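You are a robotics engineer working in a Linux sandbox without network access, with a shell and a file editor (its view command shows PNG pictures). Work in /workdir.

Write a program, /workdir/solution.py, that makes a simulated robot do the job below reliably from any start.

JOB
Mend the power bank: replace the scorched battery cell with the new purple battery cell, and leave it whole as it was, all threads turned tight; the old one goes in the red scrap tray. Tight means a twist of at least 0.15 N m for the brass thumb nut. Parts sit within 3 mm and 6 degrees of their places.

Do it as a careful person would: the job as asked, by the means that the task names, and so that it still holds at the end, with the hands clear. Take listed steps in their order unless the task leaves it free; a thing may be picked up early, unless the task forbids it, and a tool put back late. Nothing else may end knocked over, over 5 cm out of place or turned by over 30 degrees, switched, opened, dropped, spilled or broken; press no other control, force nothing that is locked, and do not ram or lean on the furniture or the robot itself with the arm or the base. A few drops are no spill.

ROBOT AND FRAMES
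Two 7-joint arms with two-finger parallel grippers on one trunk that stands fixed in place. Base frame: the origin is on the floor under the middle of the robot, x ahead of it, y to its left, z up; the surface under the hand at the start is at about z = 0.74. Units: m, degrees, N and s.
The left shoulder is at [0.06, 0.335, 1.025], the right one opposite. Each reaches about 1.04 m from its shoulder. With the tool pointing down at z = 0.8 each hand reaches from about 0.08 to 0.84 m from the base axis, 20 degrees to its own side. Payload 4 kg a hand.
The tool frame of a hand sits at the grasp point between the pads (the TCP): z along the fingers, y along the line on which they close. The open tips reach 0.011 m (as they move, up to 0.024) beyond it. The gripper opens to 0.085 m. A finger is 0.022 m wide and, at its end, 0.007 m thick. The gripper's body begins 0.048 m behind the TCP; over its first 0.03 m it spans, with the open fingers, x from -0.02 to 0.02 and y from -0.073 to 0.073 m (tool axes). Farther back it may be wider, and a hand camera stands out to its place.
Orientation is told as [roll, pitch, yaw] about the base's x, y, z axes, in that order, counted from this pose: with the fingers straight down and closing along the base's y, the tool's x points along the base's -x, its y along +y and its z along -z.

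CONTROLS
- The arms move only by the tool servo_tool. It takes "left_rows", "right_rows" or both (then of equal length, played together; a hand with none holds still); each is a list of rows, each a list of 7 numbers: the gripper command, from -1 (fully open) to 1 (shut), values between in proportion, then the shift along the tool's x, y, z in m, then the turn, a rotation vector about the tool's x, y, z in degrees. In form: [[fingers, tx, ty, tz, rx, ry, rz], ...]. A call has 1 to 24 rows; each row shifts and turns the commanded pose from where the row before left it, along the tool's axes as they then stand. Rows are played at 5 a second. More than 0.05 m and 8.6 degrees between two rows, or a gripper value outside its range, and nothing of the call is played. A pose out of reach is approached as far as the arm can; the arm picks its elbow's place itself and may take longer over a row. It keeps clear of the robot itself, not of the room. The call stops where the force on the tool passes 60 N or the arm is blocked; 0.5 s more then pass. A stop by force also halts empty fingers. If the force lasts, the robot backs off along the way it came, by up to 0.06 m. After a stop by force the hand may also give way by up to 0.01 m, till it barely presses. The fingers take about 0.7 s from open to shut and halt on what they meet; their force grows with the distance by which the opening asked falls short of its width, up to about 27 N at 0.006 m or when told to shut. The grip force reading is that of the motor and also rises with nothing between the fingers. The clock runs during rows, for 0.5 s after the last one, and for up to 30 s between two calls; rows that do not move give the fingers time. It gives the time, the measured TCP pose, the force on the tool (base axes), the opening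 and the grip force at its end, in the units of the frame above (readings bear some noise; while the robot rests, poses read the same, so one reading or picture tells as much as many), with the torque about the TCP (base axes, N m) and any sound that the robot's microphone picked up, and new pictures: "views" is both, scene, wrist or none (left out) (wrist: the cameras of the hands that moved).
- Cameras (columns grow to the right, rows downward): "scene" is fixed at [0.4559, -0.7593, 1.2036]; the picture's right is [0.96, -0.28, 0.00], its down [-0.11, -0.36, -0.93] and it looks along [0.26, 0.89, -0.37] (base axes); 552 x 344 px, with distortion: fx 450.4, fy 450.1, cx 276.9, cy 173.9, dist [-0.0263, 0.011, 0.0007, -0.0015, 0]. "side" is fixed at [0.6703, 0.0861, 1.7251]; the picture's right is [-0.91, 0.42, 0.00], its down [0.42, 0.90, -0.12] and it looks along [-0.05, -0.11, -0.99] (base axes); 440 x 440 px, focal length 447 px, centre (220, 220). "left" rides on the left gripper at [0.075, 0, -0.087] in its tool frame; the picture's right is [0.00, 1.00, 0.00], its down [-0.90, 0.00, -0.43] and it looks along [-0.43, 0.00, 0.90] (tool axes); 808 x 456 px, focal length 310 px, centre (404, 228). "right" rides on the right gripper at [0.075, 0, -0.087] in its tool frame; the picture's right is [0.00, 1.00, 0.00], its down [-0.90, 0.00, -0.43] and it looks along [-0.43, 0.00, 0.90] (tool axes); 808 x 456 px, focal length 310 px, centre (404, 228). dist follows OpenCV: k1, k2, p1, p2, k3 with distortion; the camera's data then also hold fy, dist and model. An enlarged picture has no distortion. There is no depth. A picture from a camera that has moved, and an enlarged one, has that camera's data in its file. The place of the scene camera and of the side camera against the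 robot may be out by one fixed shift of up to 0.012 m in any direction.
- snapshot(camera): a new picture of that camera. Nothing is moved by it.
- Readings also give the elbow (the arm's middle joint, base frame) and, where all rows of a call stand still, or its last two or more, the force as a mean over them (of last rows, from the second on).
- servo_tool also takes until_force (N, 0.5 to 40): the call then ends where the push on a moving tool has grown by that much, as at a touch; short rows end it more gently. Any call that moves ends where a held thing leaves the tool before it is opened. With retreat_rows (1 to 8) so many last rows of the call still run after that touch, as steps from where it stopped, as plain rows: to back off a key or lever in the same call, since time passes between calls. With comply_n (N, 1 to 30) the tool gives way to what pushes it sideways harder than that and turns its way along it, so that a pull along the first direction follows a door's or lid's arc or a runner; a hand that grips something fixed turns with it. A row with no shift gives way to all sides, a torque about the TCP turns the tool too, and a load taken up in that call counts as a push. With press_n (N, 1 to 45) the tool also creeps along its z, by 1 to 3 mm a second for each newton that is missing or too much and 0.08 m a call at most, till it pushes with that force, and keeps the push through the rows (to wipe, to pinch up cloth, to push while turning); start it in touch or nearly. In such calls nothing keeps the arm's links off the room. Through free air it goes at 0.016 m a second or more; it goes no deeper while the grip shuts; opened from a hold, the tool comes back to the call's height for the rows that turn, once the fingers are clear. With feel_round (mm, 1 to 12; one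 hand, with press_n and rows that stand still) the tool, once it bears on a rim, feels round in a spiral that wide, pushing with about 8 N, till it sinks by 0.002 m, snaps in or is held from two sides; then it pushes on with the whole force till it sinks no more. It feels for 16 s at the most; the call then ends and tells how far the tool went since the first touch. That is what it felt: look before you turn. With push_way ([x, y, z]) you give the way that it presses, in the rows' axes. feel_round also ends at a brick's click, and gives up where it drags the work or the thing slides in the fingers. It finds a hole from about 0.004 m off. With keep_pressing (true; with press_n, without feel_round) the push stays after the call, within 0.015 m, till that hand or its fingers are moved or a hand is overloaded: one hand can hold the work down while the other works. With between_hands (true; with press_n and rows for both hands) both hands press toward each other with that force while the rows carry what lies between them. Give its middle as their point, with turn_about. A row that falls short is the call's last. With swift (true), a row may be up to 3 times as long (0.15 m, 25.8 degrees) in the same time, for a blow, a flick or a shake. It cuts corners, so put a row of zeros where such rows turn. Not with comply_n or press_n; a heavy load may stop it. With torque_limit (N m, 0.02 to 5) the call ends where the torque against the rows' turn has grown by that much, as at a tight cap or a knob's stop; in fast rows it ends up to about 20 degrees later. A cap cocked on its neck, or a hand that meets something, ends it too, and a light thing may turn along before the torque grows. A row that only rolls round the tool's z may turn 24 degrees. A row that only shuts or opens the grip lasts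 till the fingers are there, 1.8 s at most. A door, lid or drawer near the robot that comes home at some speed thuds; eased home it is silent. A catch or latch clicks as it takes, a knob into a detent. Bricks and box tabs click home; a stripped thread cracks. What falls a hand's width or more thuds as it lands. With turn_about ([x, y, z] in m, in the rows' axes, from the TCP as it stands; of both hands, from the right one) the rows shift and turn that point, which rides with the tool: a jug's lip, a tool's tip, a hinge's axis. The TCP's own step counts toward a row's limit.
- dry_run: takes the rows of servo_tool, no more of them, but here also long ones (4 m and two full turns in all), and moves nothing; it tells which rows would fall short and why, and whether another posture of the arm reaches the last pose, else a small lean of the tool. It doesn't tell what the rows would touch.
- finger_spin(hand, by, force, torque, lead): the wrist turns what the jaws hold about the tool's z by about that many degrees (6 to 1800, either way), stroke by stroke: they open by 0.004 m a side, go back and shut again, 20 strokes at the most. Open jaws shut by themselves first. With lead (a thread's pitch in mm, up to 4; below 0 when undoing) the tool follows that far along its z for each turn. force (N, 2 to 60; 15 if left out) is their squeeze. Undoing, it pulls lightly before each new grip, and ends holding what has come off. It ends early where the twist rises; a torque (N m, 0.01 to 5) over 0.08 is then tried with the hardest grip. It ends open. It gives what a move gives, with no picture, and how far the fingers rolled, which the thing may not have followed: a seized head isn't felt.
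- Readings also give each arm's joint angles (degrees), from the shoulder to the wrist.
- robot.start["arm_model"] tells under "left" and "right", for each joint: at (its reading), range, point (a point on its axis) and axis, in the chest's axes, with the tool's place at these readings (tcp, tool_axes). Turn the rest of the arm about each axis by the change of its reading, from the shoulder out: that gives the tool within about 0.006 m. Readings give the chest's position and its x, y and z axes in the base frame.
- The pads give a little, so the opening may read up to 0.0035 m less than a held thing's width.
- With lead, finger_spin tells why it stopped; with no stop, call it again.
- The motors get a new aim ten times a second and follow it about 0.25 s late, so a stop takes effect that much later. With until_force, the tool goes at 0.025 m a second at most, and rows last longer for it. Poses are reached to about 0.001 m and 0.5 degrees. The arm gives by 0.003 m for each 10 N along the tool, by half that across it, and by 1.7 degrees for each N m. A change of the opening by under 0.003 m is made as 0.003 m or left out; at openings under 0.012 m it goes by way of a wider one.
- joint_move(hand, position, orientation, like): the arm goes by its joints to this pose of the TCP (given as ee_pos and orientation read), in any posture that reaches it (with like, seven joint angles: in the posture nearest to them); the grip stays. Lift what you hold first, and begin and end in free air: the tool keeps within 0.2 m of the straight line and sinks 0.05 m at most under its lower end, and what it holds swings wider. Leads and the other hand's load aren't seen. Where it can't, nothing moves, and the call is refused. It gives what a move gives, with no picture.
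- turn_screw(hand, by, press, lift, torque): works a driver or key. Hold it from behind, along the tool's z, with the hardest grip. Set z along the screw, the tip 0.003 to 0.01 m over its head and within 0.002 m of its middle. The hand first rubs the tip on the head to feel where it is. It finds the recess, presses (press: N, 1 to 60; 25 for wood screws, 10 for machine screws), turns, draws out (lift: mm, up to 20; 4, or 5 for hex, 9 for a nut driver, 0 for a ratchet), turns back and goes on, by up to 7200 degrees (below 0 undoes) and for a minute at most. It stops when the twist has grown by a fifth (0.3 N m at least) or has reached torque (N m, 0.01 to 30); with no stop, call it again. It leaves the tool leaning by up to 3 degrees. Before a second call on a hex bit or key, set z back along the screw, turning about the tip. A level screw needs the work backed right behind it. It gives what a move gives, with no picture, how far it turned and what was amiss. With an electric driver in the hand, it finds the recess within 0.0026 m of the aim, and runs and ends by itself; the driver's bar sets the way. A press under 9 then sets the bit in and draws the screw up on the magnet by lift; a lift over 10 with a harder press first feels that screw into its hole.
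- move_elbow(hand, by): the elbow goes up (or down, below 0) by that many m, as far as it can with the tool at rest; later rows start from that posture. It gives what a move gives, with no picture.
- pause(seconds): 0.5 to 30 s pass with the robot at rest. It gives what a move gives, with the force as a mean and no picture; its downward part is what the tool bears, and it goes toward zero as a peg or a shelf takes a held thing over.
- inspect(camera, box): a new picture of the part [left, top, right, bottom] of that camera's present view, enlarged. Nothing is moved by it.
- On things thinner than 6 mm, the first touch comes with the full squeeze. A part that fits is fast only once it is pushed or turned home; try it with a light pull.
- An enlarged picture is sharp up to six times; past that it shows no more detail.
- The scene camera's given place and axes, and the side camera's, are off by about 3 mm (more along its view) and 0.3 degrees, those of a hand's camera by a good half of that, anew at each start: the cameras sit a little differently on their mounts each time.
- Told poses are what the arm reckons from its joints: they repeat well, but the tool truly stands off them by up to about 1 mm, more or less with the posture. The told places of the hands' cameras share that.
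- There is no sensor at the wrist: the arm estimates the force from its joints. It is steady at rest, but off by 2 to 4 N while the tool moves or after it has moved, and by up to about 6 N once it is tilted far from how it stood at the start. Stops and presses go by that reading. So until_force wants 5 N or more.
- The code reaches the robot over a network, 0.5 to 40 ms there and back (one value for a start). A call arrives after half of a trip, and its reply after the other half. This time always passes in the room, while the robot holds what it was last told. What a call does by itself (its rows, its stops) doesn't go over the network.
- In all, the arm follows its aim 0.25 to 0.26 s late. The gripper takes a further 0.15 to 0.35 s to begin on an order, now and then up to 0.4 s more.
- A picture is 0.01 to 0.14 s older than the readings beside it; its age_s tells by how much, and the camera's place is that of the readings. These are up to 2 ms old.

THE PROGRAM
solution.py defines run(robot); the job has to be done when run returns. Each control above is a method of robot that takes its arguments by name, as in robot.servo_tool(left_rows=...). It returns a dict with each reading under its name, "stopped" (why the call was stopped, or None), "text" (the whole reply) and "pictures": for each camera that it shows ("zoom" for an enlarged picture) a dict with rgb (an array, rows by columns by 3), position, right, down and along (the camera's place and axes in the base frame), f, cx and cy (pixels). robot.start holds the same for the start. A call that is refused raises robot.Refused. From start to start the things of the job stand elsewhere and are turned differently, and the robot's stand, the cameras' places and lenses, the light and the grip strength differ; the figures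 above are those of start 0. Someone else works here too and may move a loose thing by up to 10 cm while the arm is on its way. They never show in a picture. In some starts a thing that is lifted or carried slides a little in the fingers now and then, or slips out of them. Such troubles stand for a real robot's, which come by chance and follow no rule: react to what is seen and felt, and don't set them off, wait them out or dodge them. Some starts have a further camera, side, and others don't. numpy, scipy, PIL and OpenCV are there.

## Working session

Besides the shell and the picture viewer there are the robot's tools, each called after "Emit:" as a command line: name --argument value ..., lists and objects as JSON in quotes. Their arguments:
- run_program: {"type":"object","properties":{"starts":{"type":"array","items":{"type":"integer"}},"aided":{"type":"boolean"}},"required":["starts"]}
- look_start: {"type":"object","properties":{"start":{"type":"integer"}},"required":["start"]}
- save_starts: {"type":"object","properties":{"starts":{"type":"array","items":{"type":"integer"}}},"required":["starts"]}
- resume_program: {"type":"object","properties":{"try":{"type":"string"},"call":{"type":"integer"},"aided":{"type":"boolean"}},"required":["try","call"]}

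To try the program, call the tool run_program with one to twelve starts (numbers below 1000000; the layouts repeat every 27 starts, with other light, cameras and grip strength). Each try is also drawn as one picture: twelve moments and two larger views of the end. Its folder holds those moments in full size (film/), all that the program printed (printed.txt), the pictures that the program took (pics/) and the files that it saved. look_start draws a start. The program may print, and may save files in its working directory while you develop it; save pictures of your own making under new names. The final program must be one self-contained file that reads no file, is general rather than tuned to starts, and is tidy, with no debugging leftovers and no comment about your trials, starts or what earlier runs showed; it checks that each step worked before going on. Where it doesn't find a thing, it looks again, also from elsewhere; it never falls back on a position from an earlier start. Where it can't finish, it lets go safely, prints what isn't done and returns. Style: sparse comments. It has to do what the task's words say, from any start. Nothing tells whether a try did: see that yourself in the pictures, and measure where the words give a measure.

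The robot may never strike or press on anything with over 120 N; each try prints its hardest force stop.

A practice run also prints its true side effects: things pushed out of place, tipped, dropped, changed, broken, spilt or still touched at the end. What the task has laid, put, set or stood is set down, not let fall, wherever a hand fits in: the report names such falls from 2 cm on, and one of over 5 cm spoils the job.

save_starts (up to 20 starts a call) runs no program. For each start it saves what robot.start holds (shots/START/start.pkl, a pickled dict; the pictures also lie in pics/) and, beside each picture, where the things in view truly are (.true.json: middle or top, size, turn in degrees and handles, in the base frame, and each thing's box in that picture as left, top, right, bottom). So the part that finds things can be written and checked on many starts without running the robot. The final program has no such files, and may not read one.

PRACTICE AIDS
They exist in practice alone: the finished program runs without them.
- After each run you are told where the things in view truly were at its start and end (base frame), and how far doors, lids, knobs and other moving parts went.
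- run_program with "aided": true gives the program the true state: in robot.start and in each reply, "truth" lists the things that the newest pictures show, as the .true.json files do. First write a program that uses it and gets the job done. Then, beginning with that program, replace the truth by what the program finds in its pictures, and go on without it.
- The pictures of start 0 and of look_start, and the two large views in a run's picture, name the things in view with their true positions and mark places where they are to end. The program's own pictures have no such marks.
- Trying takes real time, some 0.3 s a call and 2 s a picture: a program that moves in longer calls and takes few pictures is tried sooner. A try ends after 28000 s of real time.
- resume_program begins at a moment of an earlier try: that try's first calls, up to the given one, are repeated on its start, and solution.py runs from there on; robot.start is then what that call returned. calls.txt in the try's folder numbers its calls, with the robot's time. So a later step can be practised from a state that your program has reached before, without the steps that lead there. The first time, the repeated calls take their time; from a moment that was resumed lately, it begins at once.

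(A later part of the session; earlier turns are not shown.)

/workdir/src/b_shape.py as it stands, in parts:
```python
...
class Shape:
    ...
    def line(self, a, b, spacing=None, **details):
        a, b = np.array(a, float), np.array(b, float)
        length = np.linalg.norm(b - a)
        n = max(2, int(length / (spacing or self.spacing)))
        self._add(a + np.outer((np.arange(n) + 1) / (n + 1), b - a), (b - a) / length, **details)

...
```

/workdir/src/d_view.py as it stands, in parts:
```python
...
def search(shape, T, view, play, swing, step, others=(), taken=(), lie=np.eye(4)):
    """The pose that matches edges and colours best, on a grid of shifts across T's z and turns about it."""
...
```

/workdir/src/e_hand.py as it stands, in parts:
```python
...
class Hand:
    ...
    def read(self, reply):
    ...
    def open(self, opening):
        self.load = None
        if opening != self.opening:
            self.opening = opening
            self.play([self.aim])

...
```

```bash
cd /workdir && cat > /tmp/tw.py <<'E'
import re,glob,numpy as np
import cv2
rows=[]
for f in sorted(glob.glob('runs/046_start*/log.txt')):
    L=open(f).read().split('\n')
    i=0
    while i<len(L):
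        if '>> tighten' in L[i]:
            tz=[];g=[]
            i+=1
            while '-> tighten' not in L[i]:
                m=re.search(r'Tz (-?[\d.]+) gap ([\d.]+)',L[i])
                if m: tz.append(float(m[1])); g.append(float(m[2]))
                i+=1
            j=i
            while '-> nut_height' not in L[j]: j+=1
            tz=np.array(tz); g=np.array(g)
            base=tz[:8].mean()
            print(f[5:17],len(tz),'base %.2f sd %.2f'%(base,tz[:8].std()),'last12 mean %.2f peak3 %.2f'%(tz[-12:].mean()-base,np.sort(tz[-14:])[-3:].mean()-base),L[j].split()[-1])
            rows.append((f[5:17],tz,g))
        i+=1
im=np.full((6*170,4*330,3),255,np.uint8)
for k,(n,tz,g) in enumerate(rows[:24]):
    x0,y0=(k%4)*330,(k//4)*170
    X=x0+10+np.arange(len(tz))*300/len(tz)
    b=tz[:8].mean()
    for v in (0,0.15): cv2.line(im,(x0+10,int(y0+130-200*v)),(x0+310,int(y0+130-200*v)),(180,180,180),1)
    cv2.polylines(im,[np.c_[X,y0+130-200*(tz-b)].astype(np.int32)],False,(0,0,200),1)
    cv2.polylines(im,[np.c_[X,y0+160-20*(g-g.min())].astype(np.int32)],False,(200,0,0),1)
    cv2.putText(im,n,(x0+10,y0+15),0,0.45,(0,0,0),1)
cv2.imwrite('/tmp/tw.png',im)
E
python /tmp/tw.py
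```

```text
046_start162 28 base -0.01 sd 0.09 last12 mean 0.20 peak3 0.38 -0.84
046_start162 45 base -0.03 sd 0.06 last12 mean 0.20 peak3 0.39 -0.44
046_start163 27 base 0.04 sd 0.09 last12 mean 0.18 peak3 0.31 -0.04
046_start163 44 base 0.04 sd 0.04 last12 mean 0.24 peak3 0.39 0.46
046_start171 28 base 0.00 sd 0.06 last12 mean 0.24 peak3 0.37 0.16
046_start171 43 base -0.07 sd 0.05 last12 mean 0.20 peak3 0.40 -0.14
046_start173 27 base 0.07 sd 0.06 last12 mean 0.21 peak3 0.31 0.56
046_start173 41 base -0.04 sd 0.04 last12 mean 0.19 peak3 0.37 -0.64
046_start174 18 base -0.00 sd 0.06 last12 mean 0.16 peak3 0.46 -0.44
046_start174 34 base -0.03 sd 0.05 last12 mean 0.28 peak3 0.47 -1.04
046_start175 29 base -0.21 sd 0.11 last12 mean 0.32 peak3 0.46 -0.84
046_start175 46 base 0.09 sd 0.04 last12 mean 0.18 peak3 0.36 -0.24
046_start176 24 base 0.12 sd 0.08 last12 mean 0.09 peak3 0.24 -0.84
046_start176 40 base 0.10 sd 0.05 last12 mean 0.20 peak3 0.34 -0.44
046_start177 27 base -0.03 sd 0.09 last12 mean 0.16 peak3 0.29 -0.54
046_start177 43 base 0.00 sd 0.07 last12 mean 0.18 peak3 0.31 -0.14
046_start178 29 base -0.04 sd 0.07 last12 mean 0.18 peak3 0.39 -0.64
046_start178 45 base -0.17 sd 0.05 last12 mean 0.17 peak3 0.33 -0.64
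046_start179 29 base 0.11 sd 0.04 last12 mean 0.13 peak3 0.34 -0.14
046_start179 43 base 0.10 sd 0.12 last12 mean 0.22 peak3 0.43 -0.04
046_start180 28 base -0.05 sd 0.10 last12 mean 0.15 peak3 0.31 -0.14
046_start180 47 base -0.01 sd 0.06 last12 mean 0.12 peak3 0.26 -0.54
046_start181 28 base -0.17 sd 0.05 last12 mean 0.21 peak3 0.36 -0.14
046_start181 45 base 0.02 sd 0.09 last12 mean 0.10 peak3 0.36 -0.24
```

View /tmp/tw.png

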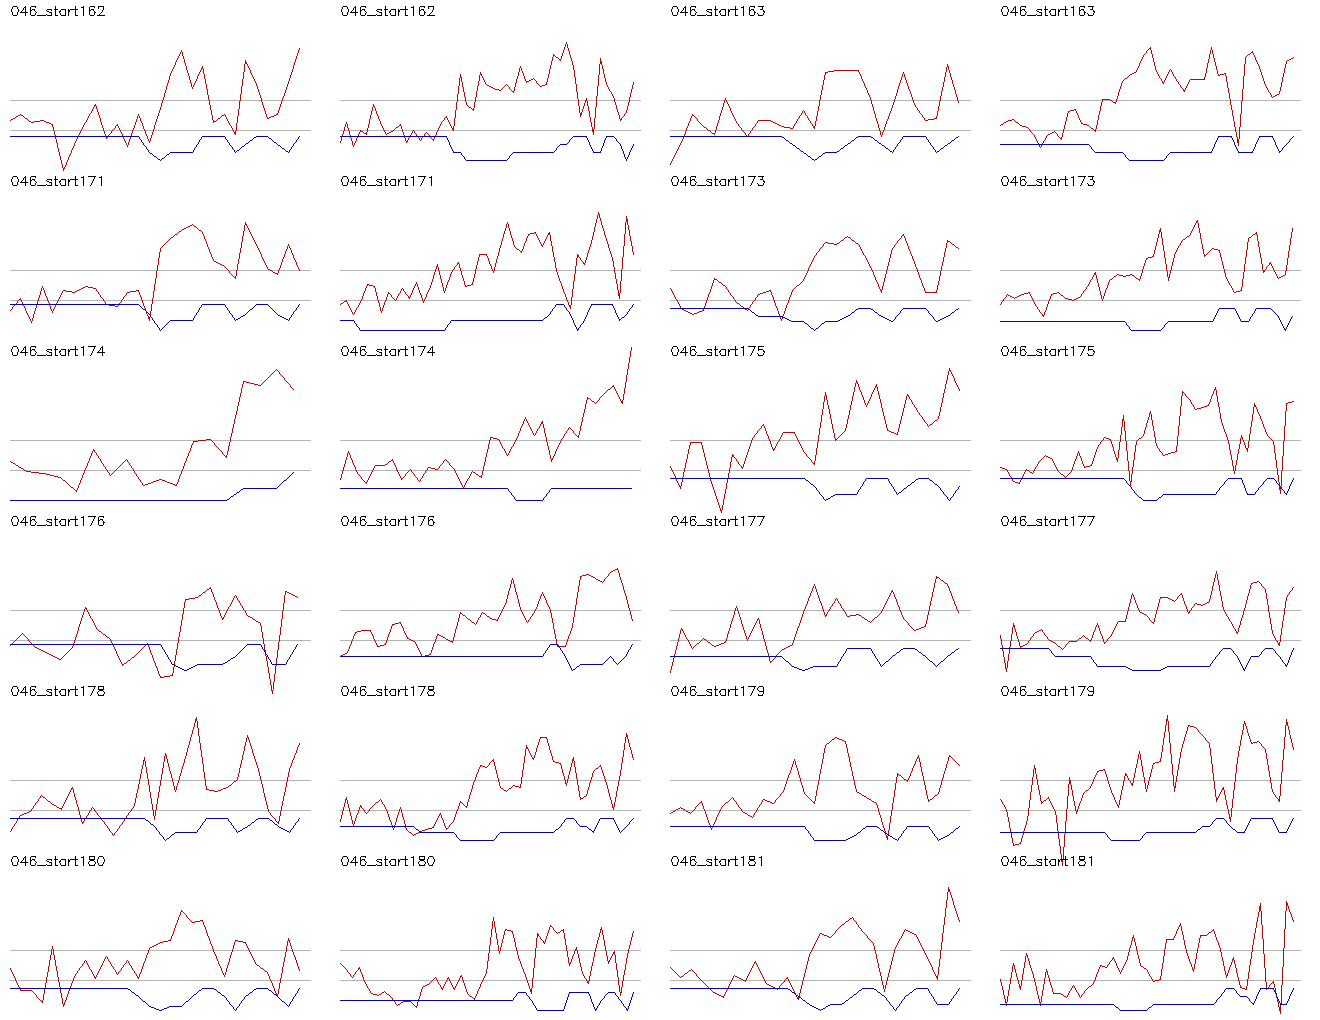

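Emit:
run_program --starts '[194,195,196,197,198,199,200,201,202,203,204,205]'

```text
start 194: the program ran to its end; ended at 1034 s after 573 calls; force stops 0; side effects: none; picture: runs/048_start194/film.png
truly, at the start (base frame, m): power bank cover middle [0.655, 0.01, 0.766], turned -90.0 degrees; purple battery cell middle [0.653, -0.22, 0.754], turned -97.0 degrees; brass thumb nut middle [0.655, 0.131, 0.79], turned -90.0 degrees; brass thumb nut middle [0.655, -0.111, 0.79], turned -90.0 degrees; red scrap tray inside top [0.737, 0.2, 0.749], turned -90.0 degrees; power bank middle [0.655, 0.01, 0.77], turned -90.0 degrees; red scrap tray middle [0.737, 0.2, 0.758], turned -90.0 degrees; blue work mat middle [0.665, 0.01, 0.742], turned -90.0 degrees; cell cradle middle [0.725, -0.19, 0.75], turned -90.0 degrees
truly, at the end (base frame, m): power bank cover middle [0.653, 0.01, 0.766], turned -90.0 degrees; purple battery cell middle [0.654, 0.011, 0.758], turned -90.0 degrees; brass thumb nut middle [0.653, 0.132, 0.79], turned 127.0 degrees; brass thumb nut middle [0.654, -0.11, 0.79], turned -141.0 degrees; scorched battery cell middle [0.739, 0.203, 0.758], turned -120.0 degrees; red scrap tray inside top [0.737, 0.2, 0.749], turned -90.0 degrees; red scrap tray middle [0.737, 0.2, 0.758], turned -90.0 degrees; cell cradle middle [0.726, -0.19, 0.75], turned -90.0 degrees
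Done: the new cell is in, the bank is shut tight and the scorched cell lies in the tray.

start 195: the program ran to its end; ended at 1073 s after 603 calls; force stops 0; side effects: none; picture: runs/048_start195/film.png
truly, at the start (base frame, m): power bank cover middle [0.605, 0.06, 0.766], turned -90.0 degrees; purple battery cell middle [0.612, -0.142, 0.754], turned -92.0 degrees; brass thumb nut middle [0.605, 0.181, 0.79], turned -90.0 degrees; brass thumb nut middle [0.605, -0.061, 0.79], turned -90.0 degrees; red scrap tray inside top [0.711, 0.136, 0.749], turned 156.0 degrees; power bank middle [0.605, 0.06, 0.77], turned -90.0 degrees; cell cradle middle [0.675, -0.14, 0.75], turned -90.0 degrees; blue work mat middle [0.615, 0.06, 0.742], turned -90.0 degrees; red scrap tray middle [0.711, 0.136, 0.758], turned 156.0 degrees
truly, at the end (base frame, m): power bank cover middle [0.604, 0.059, 0.766], turned -91.0 degrees; purple battery cell middle [0.605, 0.06, 0.758], turned -91.0 degrees; brass thumb nut middle [0.606, 0.181, 0.79], turned -59.0 degrees; brass thumb nut middle [0.603, -0.061, 0.79], turned -141.0 degrees; scorched battery cell middle [0.71, 0.135, 0.758], turned -174.0 degrees; red scrap tray inside top [0.712, 0.136, 0.749], turned 156.0 degrees; cell cradle middle [0.675, -0.14, 0.75], turned -90.0 degrees; power bank middle [0.605, 0.06, 0.77], turned -91.0 degrees; red scrap tray middle [0.712, 0.136, 0.758], turned 156.0 degrees
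Setback: the nut does not sit well in the fingers
Done: the new cell is in, the bank is shut tight and the scorched cell lies in the tray.

start 196: the program ran to its end; ended at 1110 s after 621 calls; force stops 0; side effects: none; picture: runs/048_start196/film.png
truly, at the start (base frame, m): power bank cover middle [0.605, -0.04, 0.766], turned -90.0 degrees; purple battery cell middle [0.592, -0.199, 0.754], turned 7.0 degrees; brass thumb nut middle [0.605, 0.081, 0.79], turned -90.0 degrees; brass thumb nut middle [0.605, -0.161, 0.79], turned -90.0 degrees; red scrap tray inside top [0.709, 0.073, 0.749], turned -61.0 degrees; cell cradle middle [0.675, -0.24, 0.75], turned -90.0 degrees; power bank middle [0.605, -0.04, 0.77], turned -90.0 degrees; blue work mat middle [0.615, -0.04, 0.742], turned -90.0 degrees; red scrap tray middle [0.709, 0.073, 0.758], turned -61.0 degrees
truly, at the end (base frame, m): power bank cover middle [0.605, -0.041, 0.766], turned -90.0 degrees; purple battery cell middle [0.605, -0.041, 0.758], turned -90.0 degrees; brass thumb nut middle [0.605, 0.08, 0.79], turned 107.0 degrees; brass thumb nut middle [0.604, -0.162, 0.79], turned -158.0 degrees; scorched battery cell middle [0.709, 0.07, 0.758], turned -91.0 degrees; red scrap tray inside top [0.709, 0.073, 0.749], turned -61.0 degrees; cell cradle middle [0.675, -0.24, 0.75], turned -90.0 degrees
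Setback: the scorched cell does not lie where it was put
Done: the new cell is in, the bank is shut tight and the scorched cell lies in the tray.

start 197: the program ran to its end; ended at 1050 s after 603 calls; force stops 0; side effects: none; picture: runs/048_start197/film.png
truly, at the start (base frame, m): power bank cover middle [0.555, -0.09, 0.766], turned -90.0 degrees; purple battery cell middle [0.672, -0.317, 0.754], turned -100.0 degrees; brass thumb nut middle [0.555, 0.031, 0.79], turned -90.0 degrees; brass thumb nut middle [0.555, -0.211, 0.79], turned -90.0 degrees; red scrap tray inside top [0.577, 0.117, 0.749], turned -164.0 degrees; red scrap tray middle [0.577, 0.117, 0.758], turned -164.0 degrees; power bank middle [0.555, -0.09, 0.77], turned -90.0 degrees; cell cradle middle [0.625, -0.29, 0.75], turned -90.0 degrees; blue work mat middle [0.565, -0.09, 0.742], turned -90.0 degrees
truly, at the end (base frame, m): power bank cover middle [0.555, -0.09, 0.766], turned -91.0 degrees; purple battery cell middle [0.555, -0.09, 0.758], turned -91.0 degrees; brass thumb nut middle [0.557, 0.031, 0.79], turned 139.0 degrees; brass thumb nut middle [0.553, -0.211, 0.79], turned 39.0 degrees; scorched battery cell middle [0.574, 0.119, 0.758], turned 165.0 degrees; red scrap tray inside top [0.577, 0.117, 0.749], turned -164.0 degrees; cell cradle middle [0.625, -0.29, 0.75], turned -90.0 degrees; red scrap tray middle [0.577, 0.117, 0.758], turned -164.0 degrees; power bank middle [0.555, -0.09, 0.77], turned -91.0 degrees; blue work mat middle [0.565, -0.09, 0.742], turned -90.0 degrees
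Setback: the nut slipped from the fingers
Done: the new cell is in, the bank is shut tight and the scorched cell lies in the tray.

start 198: the program ran to its end; ended at 1106 s after 624 calls; force stops 0; side effects: none; picture: runs/048_start198/film.png
truly, at the start (base frame, m): power bank cover middle [0.605, 0.11, 0.766], turned -90.0 degrees; purple battery cell middle [0.736, -0.033, 0.754], turned -86.0 degrees; brass thumb nut middle [0.605, 0.231, 0.79], turned -90.0 degrees; brass thumb nut middle [0.605, -0.011, 0.79], turned -90.0 degrees; red scrap tray inside top [0.687, 0.3, 0.749], turned -90.0 degrees; power bank middle [0.605, 0.11, 0.77], turned -90.0 degrees; cell cradle middle [0.675, -0.09, 0.75], turned -90.0 degrees; blue work mat middle [0.615, 0.11, 0.742], turned -90.0 degrees; red scrap tray middle [0.687, 0.3, 0.758], turned -90.0 degrees
truly, at the end (base frame, m): power bank cover middle [0.604, 0.11, 0.766], turned -90.0 degrees; purple battery cell middle [0.604, 0.111, 0.758], turned -90.0 degrees; brass thumb nut middle [0.604, 0.232, 0.79], turned 113.0 degrees; brass thumb nut middle [0.604, -0.01, 0.79], turned -157.0 degrees; scorched battery cell middle [0.689, 0.303, 0.758], turned 120.0 degrees; red scrap tray inside top [0.688, 0.3, 0.749], turned -90.0 degrees; red scrap tray middle [0.688, 0.3, 0.758], turned -90.0 degrees; power bank middle [0.604, 0.111, 0.77], turned -90.0 degrees; blue work mat middle [0.616, 0.11, 0.742], turned -90.0 degrees
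Setback: the retainer slipped from the fingers
Done: the new cell is in, the bank is shut tight and the scorched cell lies in the tray.

start 199: the program ran to its end; ended at 1109 s after 607 calls; force stops 0; side effects: none; picture: runs/048_start199/film.png
truly, at the start (base frame, m): power bank cover middle [0.655, -0.09, 0.766], turned -90.0 degrees; purple battery cell middle [0.761, -0.186, 0.754], turned 46.0 degrees; brass thumb nut middle [0.655, 0.031, 0.79], turned -90.0 degrees; brass thumb nut middle [0.655, -0.211, 0.79], turned -90.0 degrees; red scrap tray inside top [0.739, 0.064, 0.749], turned -78.0 degrees; power bank middle [0.655, -0.09, 0.77], turned -90.0 degrees; blue work mat middle [0.665, -0.09, 0.742], turned -90.0 degrees; red scrap tray middle [0.739, 0.064, 0.758], turned -78.0 degrees; cell cradle middle [0.725, -0.29, 0.75], turned -90.0 degrees
truly, at the end (base frame, m): power bank cover middle [0.648, -0.092, 0.766], turned -90.0 degrees; purple battery cell middle [0.648, -0.093, 0.758], turned -90.0 degrees; brass thumb nut middle [0.649, 0.028, 0.79], turned 105.0 degrees; brass thumb nut middle [0.648, -0.214, 0.79], turned -160.0 degrees; scorched battery cell middle [0.74, 0.061, 0.758], turned -78.0 degrees; red scrap tray inside top [0.74, 0.064, 0.749], turned -78.0 degrees; cell cradle middle [0.726, -0.29, 0.75], turned -90.0 degrees; power bank middle [0.648, -0.093, 0.77], turned -90.0 degrees
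Setback: the board slipped from the fingers
Done: the new cell is in, the bank is shut tight and the scorched cell lies in the tray.

start 200: the program ran to its end; ended at 1189 s after 632 calls; force stops 0; side effects: none; picture: runs/048_start200/film.png
truly, at the start (base frame, m): power bank cover middle [0.655, 0.06, 0.766], turned -90.0 degrees; purple battery cell middle [0.776, -0.154, 0.754], turned -109.0 degrees; brass thumb nut middle [0.655, 0.181, 0.79], turned -90.0 degrees; brass thumb nut middle [0.655, -0.061, 0.79], turned -90.0 degrees; red scrap tray inside top [0.759, 0.105, 0.749], turned 62.0 degrees; power bank middle [0.655, 0.06, 0.77], turned -90.0 degrees; blue work mat middle [0.665, 0.06, 0.742], turned -90.0 degrees; cell cradle middle [0.725, -0.14, 0.75], turned -90.0 degrees; red scrap tray middle [0.759, 0.105, 0.758], turned 62.0 degrees
truly, at the end (base frame, m): power bank cover middle [0.655, 0.06, 0.766], turned -90.0 degrees; purple battery cell middle [0.655, 0.06, 0.758], turned -90.0 degrees; brass thumb nut middle [0.655, 0.181, 0.79], turned 99.0 degrees; brass thumb nut middle [0.656, -0.061, 0.79], turned -157.0 degrees; scorched battery cell middle [0.76, 0.104, 0.758], turned -118.0 degrees; red scrap tray inside top [0.759, 0.105, 0.749], turned 62.0 degrees
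Setback: the board slipped from the fingers
Done: the new cell is in, the bank is shut tight and the scorched cell lies in the tray.

start 201: the program ran to its end; ended at 1024 s after 567 calls; force stops 0; side effects: none; picture: runs/048_start201/film.png
truly, at the start (base frame, m): power bank cover middle [0.655, 0.11, 0.766], turned -90.0 degrees; purple battery cell middle [0.664, -0.147, 0.754], turned -56.0 degrees; brass thumb nut middle [0.655, 0.231, 0.79], turned -90.0 degrees; brass thumb nut middle [0.655, -0.011, 0.79], turned -90.0 degrees; red scrap tray inside top [0.772, 0.148, 0.749], turned 59.0 degrees; power bank middle [0.655, 0.11, 0.77], turned -90.0 degrees; blue work mat middle [0.665, 0.11, 0.742], turned -90.0 degrees; cell cradle middle [0.725, -0.09, 0.75], turned -90.0 degrees; red scrap tray middle [0.772, 0.148, 0.758], turned 59.0 degrees
truly, at the end (base frame, m): power bank cover middle [0.654, 0.112, 0.766], turned -90.0 degrees; purple battery cell middle [0.654, 0.111, 0.758], turned -90.0 degrees; brass thumb nut middle [0.655, 0.232, 0.79], turned 85.0 degrees; brass thumb nut middle [0.653, -0.01, 0.79], turned 116.0 degrees; scorched battery cell middle [0.774, 0.146, 0.758], turned -121.0 degrees; red scrap tray inside top [0.773, 0.148, 0.749], turned 59.0 degrees; power bank middle [0.654, 0.111, 0.77], turned -90.0 degrees; blue work mat middle [0.666, 0.11, 0.742], turned -90.0 degrees
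Done: the new cell is in, the bank is shut tight and the scorched cell lies in the tray.

start 202: the program ran to its end; ended at 1079 s after 583 calls; force stops 0; side effects: none; picture: runs/048_start202/film.png
truly, at the start (base frame, m): power bank cover middle [0.655, 0.11, 0.766], turned -90.0 degrees; purple battery cell middle [0.934, 0.031, 0.749], turned 95.0 degrees; brass thumb nut middle [0.655, 0.231, 0.79], turned -90.0 degrees; brass thumb nut middle [0.655, -0.011, 0.79], turned -90.0 degrees; red scrap tray inside top [0.696, 0.317, 0.749], turned -5.0 degrees; power bank middle [0.655, 0.11, 0.77], turned -90.0 degrees; red scrap tray middle [0.696, 0.317, 0.758], turned -5.0 degrees; cell cradle middle [0.725, -0.09, 0.75], turned -90.0 degrees; blue work mat middle [0.665, 0.11, 0.742], turned -90.0 degrees
truly, at the end (base frame, m): power bank cover middle [0.653, 0.11, 0.766], turned -90.0 degrees; purple battery cell middle [0.654, 0.11, 0.758], turned -90.0 degrees; brass thumb nut middle [0.654, 0.231, 0.79], turned 135.0 degrees; brass thumb nut middle [0.654, -0.011, 0.79], turned -142.0 degrees; scorched battery cell middle [0.695, 0.317, 0.758], turned 175.0 degrees; red scrap tray inside top [0.696, 0.317, 0.749], turned -5.0 degrees; red scrap tray middle [0.696, 0.317, 0.758], turned -5.0 degrees; power bank middle [0.654, 0.11, 0.77], turned -90.0 degrees; blue work mat middle [0.665, 0.11, 0.742], turned -90.0 degrees
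Done: the new cell is in, the bank is shut tight and the scorched cell lies in the tray.

start 203: the program ran to its end; ended at 1073 s after 604 calls; force stops 0; side effects: none; picture: runs/048_start203/film.png
truly, at the start (base frame, m): power bank cover middle [0.555, -0.04, 0.766], turned -90.0 degrees; purple battery cell middle [0.686, -0.259, 0.754], turned 60.0 degrees; brass thumb nut middle [0.555, 0.081, 0.79], turned -90.0 degrees; brass thumb nut middle [0.555, -0.161, 0.79], turned -90.0 degrees; red scrap tray inside top [0.549, 0.173, 0.749], turned -156.0 degrees; red scrap tray middle [0.549, 0.173, 0.758], turned -156.0 degrees; cell cradle middle [0.625, -0.24, 0.75], turned -90.0 degrees; power bank middle [0.555, -0.04, 0.77], turned -90.0 degrees; blue work mat middle [0.565, -0.04, 0.742], turned -90.0 degrees; power bank leaflet middle [0.879, -0.022, 0.873], turned -102.0 degrees
truly, at the end (base frame, m): power bank cover middle [0.553, -0.04, 0.766], turned -89.0 degrees; purple battery cell middle [0.553, -0.039, 0.758], turned -89.0 degrees; brass thumb nut middle [0.552, 0.082, 0.79], turned 107.0 degrees; brass thumb nut middle [0.554, -0.16, 0.79], turned -159.0 degrees; scorched battery cell middle [0.547, 0.174, 0.758], turned 174.0 degrees; red scrap tray inside top [0.55, 0.173, 0.749], turned -156.0 degrees; cell cradle middle [0.626, -0.24, 0.75], turned -90.0 degrees; red scrap tray middle [0.55, 0.173, 0.758], turned -156.0 degrees; power bank middle [0.553, -0.039, 0.77], turned -90.0 degrees; blue work mat middle [0.566, -0.04, 0.742], turned -90.0 degrees
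Done: the new cell is in, the bank is shut tight and the scorched cell lies in the tray.

start 204: the program ran to its end; ended at 1041 s after 565 calls; force stops 0; side effects: none; picture: runs/048_start204/film.png
truly, at the start (base frame, m): power bank cover middle [0.605, 0.11, 0.766], turned -90.0 degrees; purple battery cell middle [0.726, -0.106, 0.755], turned 177.0 degrees; brass thumb nut middle [0.605, 0.231, 0.79], turned -90.0 degrees; brass thumb nut middle [0.605, -0.011, 0.79], turned -90.0 degrees; red scrap tray inside top [0.71, 0.181, 0.749], turned -178.0 degrees; red scrap tray middle [0.71, 0.181, 0.758], turned -178.0 degrees; power bank middle [0.605, 0.11, 0.77], turned -90.0 degrees; blue work mat middle [0.615, 0.11, 0.742], turned -90.0 degrees; cell cradle middle [0.675, -0.09, 0.75], turned -90.0 degrees
truly, at the end (base frame, m): power bank cover middle [0.604, 0.11, 0.766], turned -90.0 degrees; purple battery cell middle [0.604, 0.111, 0.758], turned -90.0 degrees; brass thumb nut middle [0.605, 0.232, 0.79], turned 121.0 degrees; brass thumb nut middle [0.603, -0.01, 0.79], turned -142.0 degrees; scorched battery cell middle [0.709, 0.18, 0.758], turned -178.0 degrees; red scrap tray inside top [0.71, 0.181, 0.749], turned -178.0 degrees; power bank middle [0.604, 0.111, 0.77], turned -90.0 degrees; blue work mat middle [0.615, 0.11, 0.742], turned -90.0 degrees; red scrap tray middle [0.71, 0.181, 0.758], turned -178.0 degrees
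Done: the new cell is in, the bank is shut tight and the scorched cell lies in the tray.

start 205: the program ran to its end; ended at 1044 s after 573 calls; force stops 0; side effects: none; picture: runs/048_start205/film.png
truly, at the start (base frame, m): power bank cover middle [0.605, -0.09, 0.766], turned -90.0 degrees; purple battery cell middle [0.738, -0.186, 0.754], turned 154.0 degrees; brass thumb nut middle [0.605, 0.031, 0.79], turned -90.0 degrees; brass thumb nut middle [0.605, -0.211, 0.79], turned -90.0 degrees; red scrap tray inside top [0.627, 0.121, 0.749], turned 17.0 degrees; power bank middle [0.605, -0.09, 0.77], turned -90.0 degrees; cell cradle middle [0.675, -0.29, 0.75], turned -90.0 degrees; blue work mat middle [0.615, -0.09, 0.742], turned -90.0 degrees; red scrap tray middle [0.627, 0.121, 0.758], turned 17.0 degrees
truly, at the end (base frame, m): power bank cover middle [0.604, -0.091, 0.766], turned -90.0 degrees; purple battery cell middle [0.604, -0.091, 0.758], turned -90.0 degrees; brass thumb nut middle [0.604, 0.03, 0.79], turned 121.0 degrees; brass thumb nut middle [0.604, -0.212, 0.79], turned -154.0 degrees; scorched battery cell middle [0.623, 0.123, 0.758], turned 167.0 degrees; red scrap tray inside top [0.627, 0.121, 0.749], turned 17.0 degrees; cell cradle middle [0.675, -0.29, 0.75], turned -90.0 degrees; red scrap tray middle [0.627, 0.121, 0.758], turned 17.0 degrees; power bank middle [0.604, -0.091, 0.77], turned -90.0 degrees; blue work mat middle [0.615, -0.09, 0.742], turned -90.0 degrees
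Done: the new cell is in, the bank is shut tight and the scorched cell lies in the tray.
```

```bash
cd /workdir && cat > /tmp/mo.py <<'E'
import glob,cv2,numpy as np
for tag,run in (('a','047'),('b','048')):
    tiles=[];ends=[]
    for d in sorted(glob.glob(f'runs/{run}_start*')):
        p=sorted(glob.glob(d+'/pics/*.png'))
        k=-23
        if d.endswith('195'): k=-31
        im=cv2.resize(cv2.imread(p[k]),(533,300))
        cv2.putText(im,d[-3:]+' '+p[k].split('/')[-1]+f' /{len(p)}',(5,18),0,0.55,(0,255,255),2)
        tiles.append(im)
        e=cv2.resize(cv2.imread(sorted(glob.glob(d+'/film/*.png'))[-1]),(400,250))
        cv2.putText(e,d[-3:],(5,18),0,0.55,(0,255,255),2); ends.append(e)
    cv2.imwrite(f'/tmp/in_{tag}.png',np.vstack([np.hstack(tiles[i:i+3]) for i in range(0,12,3)]))
    cv2.imwrite(f'/tmp/end_{tag}.png',np.vstack([np.hstack(ends[i:i+4]) for i in range(0,12,4)]))
cv2.imwrite('/tmp/end.png',np.vstack([cv2.imread('/tmp/end_a.png'),cv2.imread('/tmp/end_b.png')]))
E
python /tmp/mo.py; cmp solution.py runs/048_start205/solution.py && cmp solution.py runs/047_start182/solution.py && echo same
```

```text
same
```

View /tmp/in_a.png

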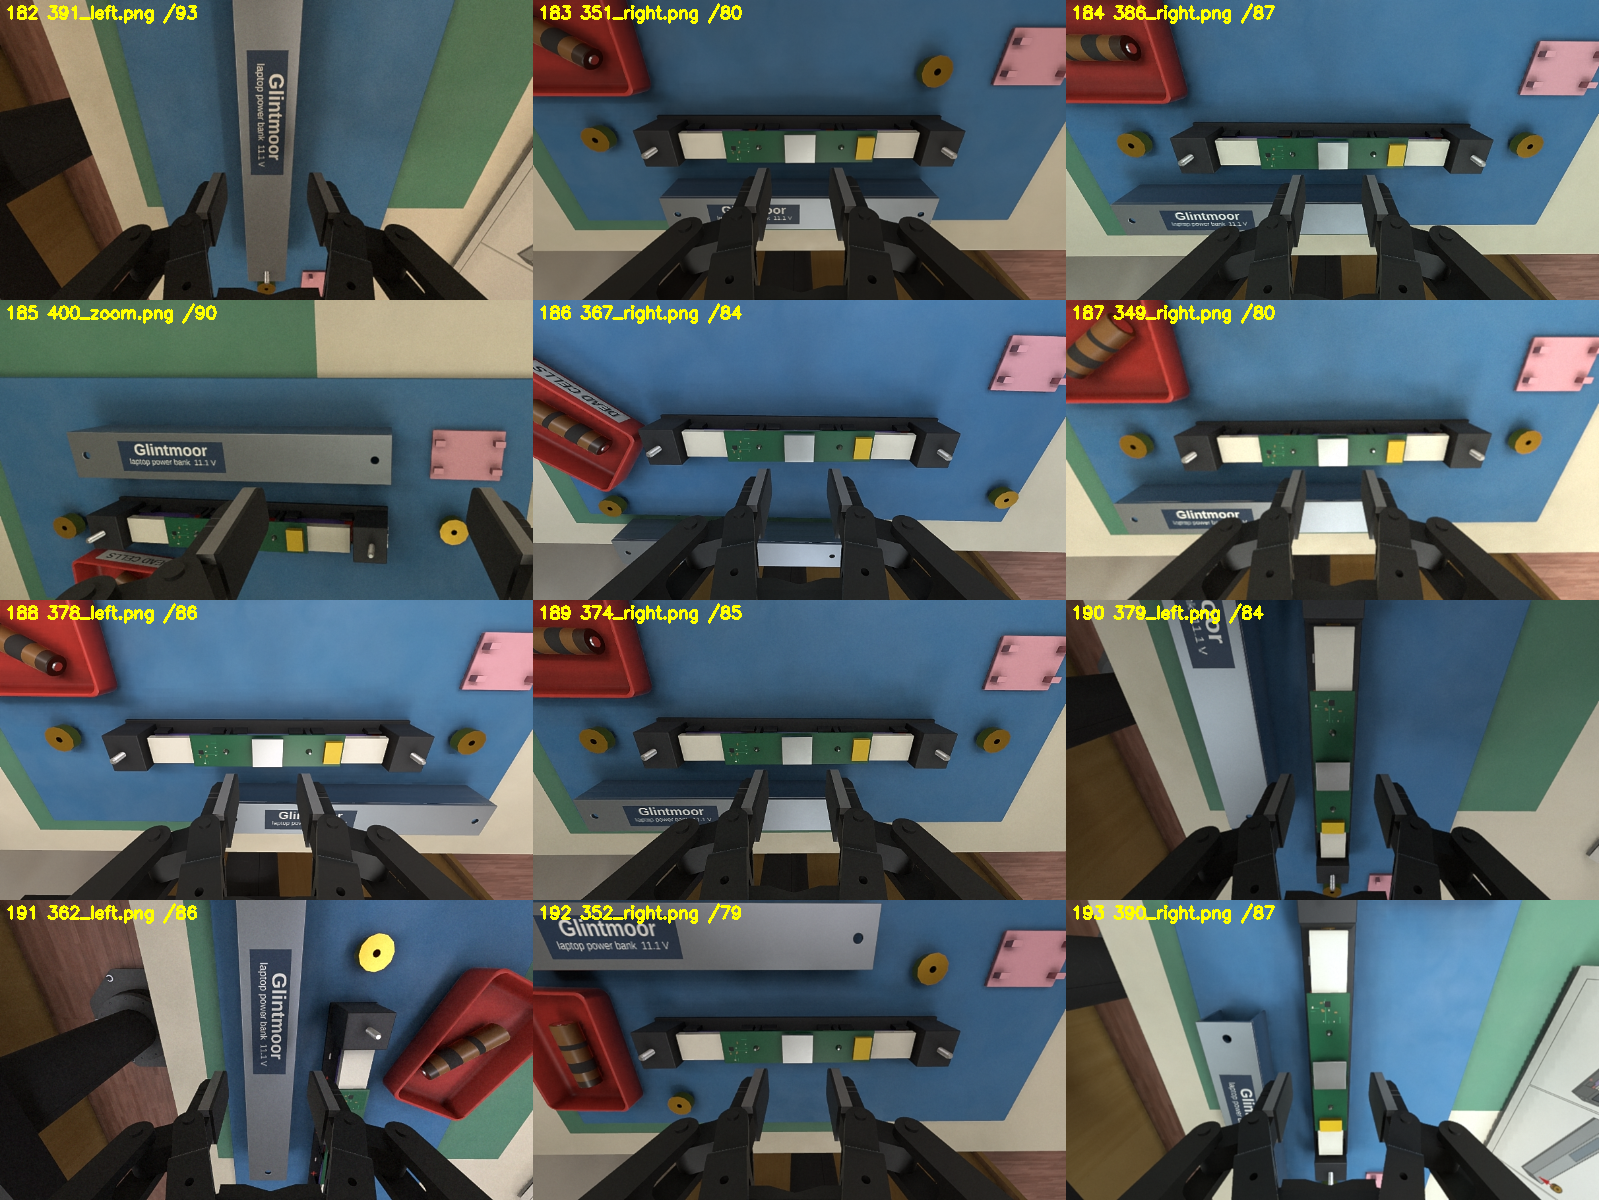

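View /tmp/in_b.png

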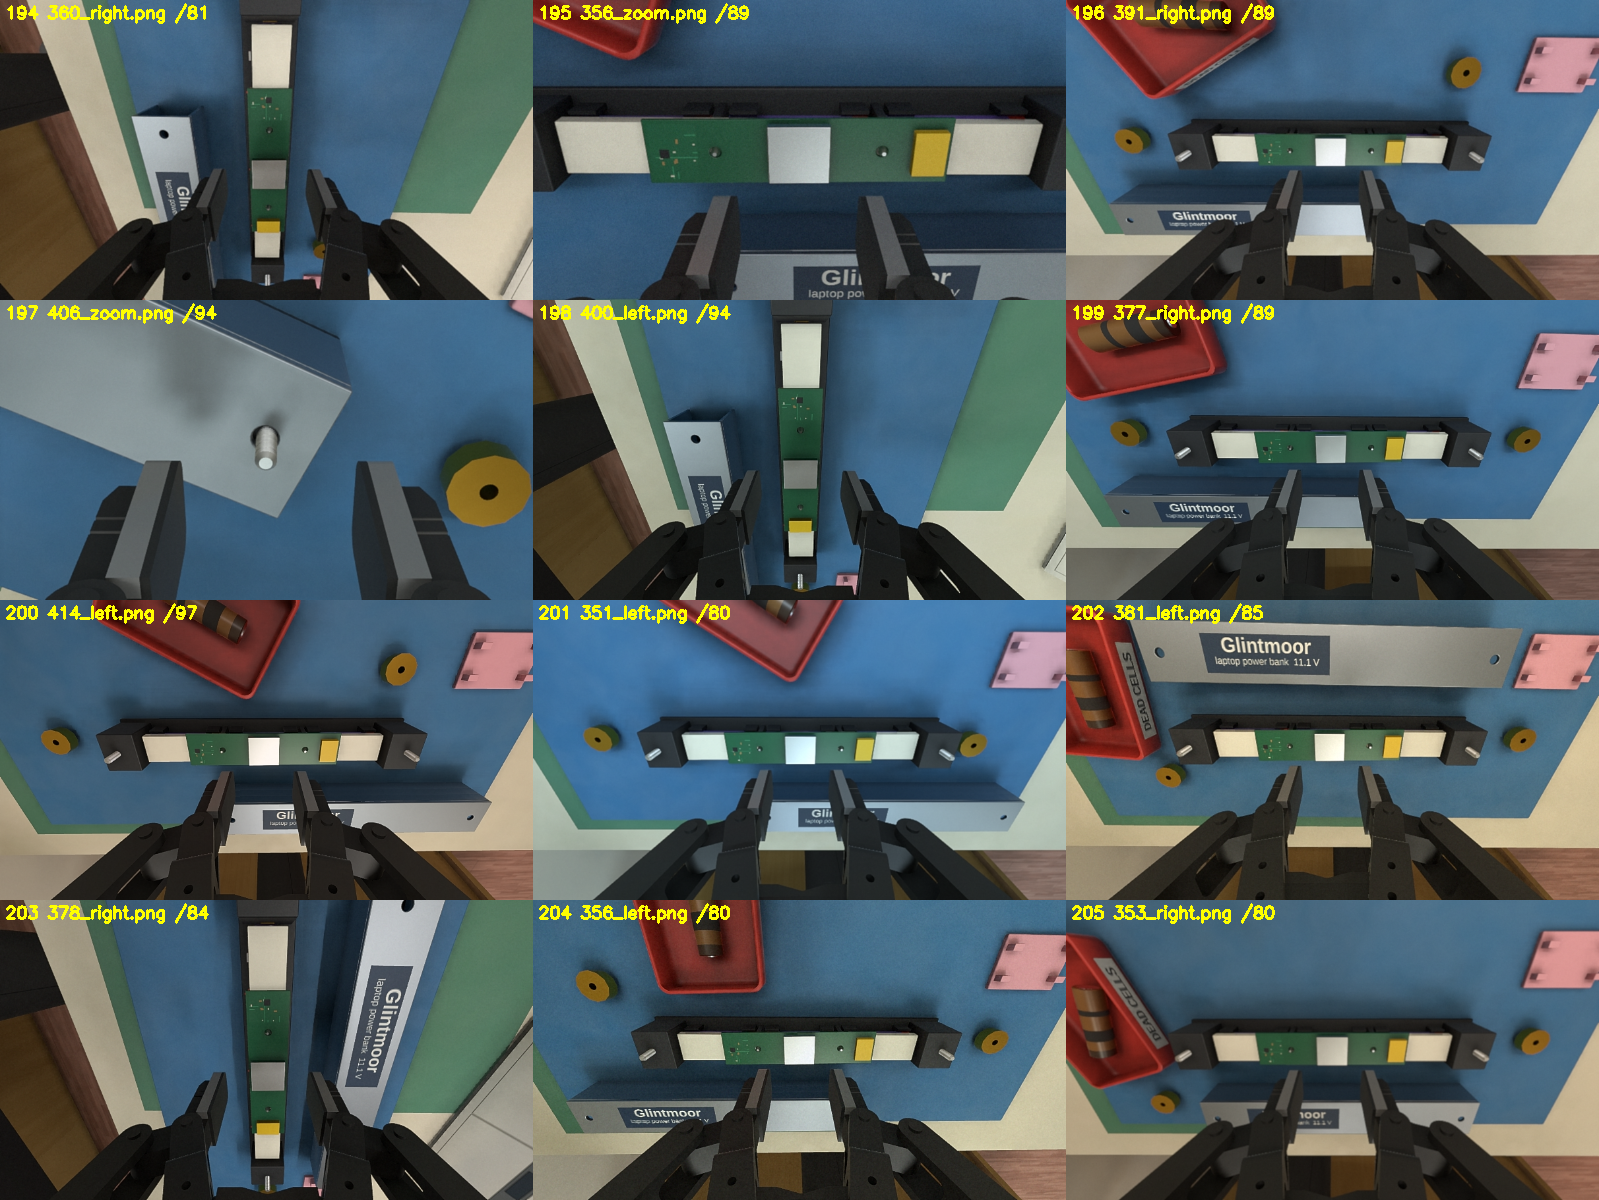

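View /tmp/end.png

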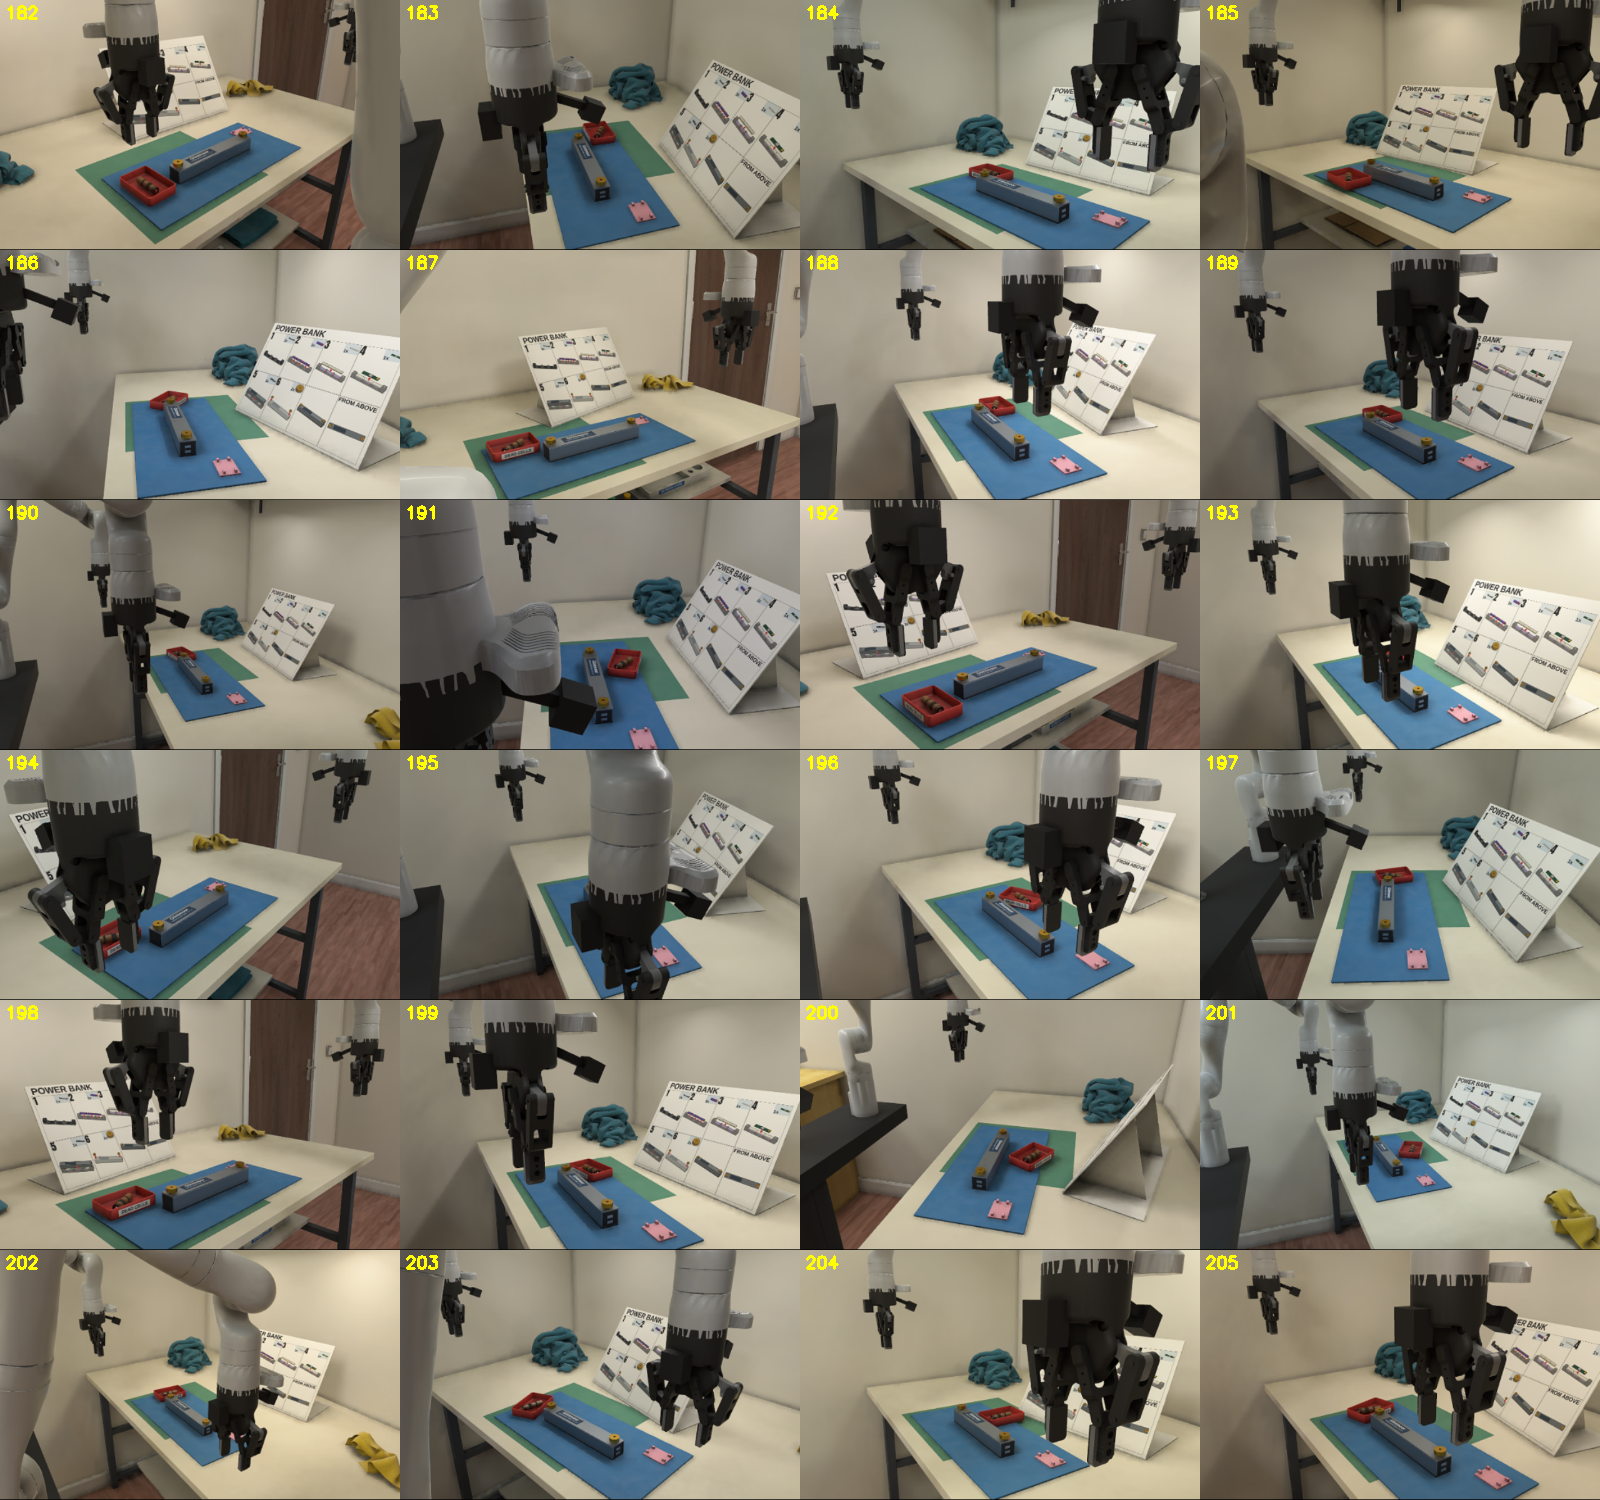

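```bash
cd /workdir && cat > /tmp/mo2.py <<'E'
import glob,cv2,numpy as np
rows=[]
for d,ks in (('047_start182',(-32,-30,-28)),('047_start191',(-29,-27,-25)),('048_start197',(-35,-33,-31))):
    p=sorted(glob.glob(f'runs/{d}/pics/*.png')); t=[]
    for k in ks:
        im=cv2.resize(cv2.imread(p[k]),(480,270)); cv2.putText(im,d[-3:]+' '+p[k].split('/')[-1],(5,18),0,0.55,(0,255,255),2); t.append(im)
    rows.append(np.hstack(t))
cv2.imwrite('/tmp/in_c.png',np.vstack(rows))
E
python /tmp/mo2.py; head -20 solution.py; echo ---; grep -nE "truth|pickle|[^._a-z]open\(|imwrite|imread|DEV|TODO|print\(" solution.py; echo ---; grep -nE "#" solution.py | grep -v -- "-----"; python -m pyflakes solution.py 2>&1 | head; python -c "import ast;ast.parse(open('solution.py').read());print('parses')"
```

```text
"""Swap the scorched cell of the power bank for the new one and close the bank again.

Every thing is found in the hand cameras by fitting its edges. Shapes are given in mm in the
thing's own frame: x across, y along (the cells' plus ends point to -y), z up.
"""
import collections
import copy
import functools
import itertools

import cv2
import numpy as np
from scipy.spatial.transform import Rotation

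MM = 0.001
MAT_Z, TABLE_Z = 0.745, 0.74
X, Y, Z = np.eye(3)


class Setback(Exception):
---
895:    def open(self, opening):
2154:                print("Setback:", setback)
2176:        print("Done: the new cell is in, the bank is shut tight and the scorched cell lies in the tray.")
2178:        print(f"Stopped: {reason}. Not done:", "; ".join(name for name, _ in steps))
2182:        print("The hands may not be clear:", setback)
---
120:        self.marks = np.zeros((0, 5, 3))  # point, tangent, normals of the two faces that meet there, size of the detail
320:        shape.line((k * 20.1, -134, 35), (k * 20.1, 134, 35), face=-k * X)  # a bevel blurs the near edge
481:FINEST = 4.5  # pixels
482:COLOURS = {  # ranges of hue, saturation and value
551:                mask |= self.hsv[..., 2] > np.clip(0.93 * self.hsv[..., 2].max(), 0.7, 0.9)  # glare on the brass
738:WORKING_YAWS = (62, 298)  # the wrist's roll ends near a yaw of 0, so the hands turn by way of 180
949:Grip = collections.namedtuple("Grip", "cost hand tool width opening")  # tool: the TCP in the part's frame
953:    sure = 0.5  # the score from which a fit counts
1098:LEDGE_X, LEDGE_COST = -155, 38  # the strip of table in front of the mat, for when the mat is full
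1597:STEEPEST = 62  # degrees that a hand may lean close to the bench
1599:TIGHTEST = -12  # the least merit of a grip that is still tried
python3.13: No module named pyflakes
parses
```

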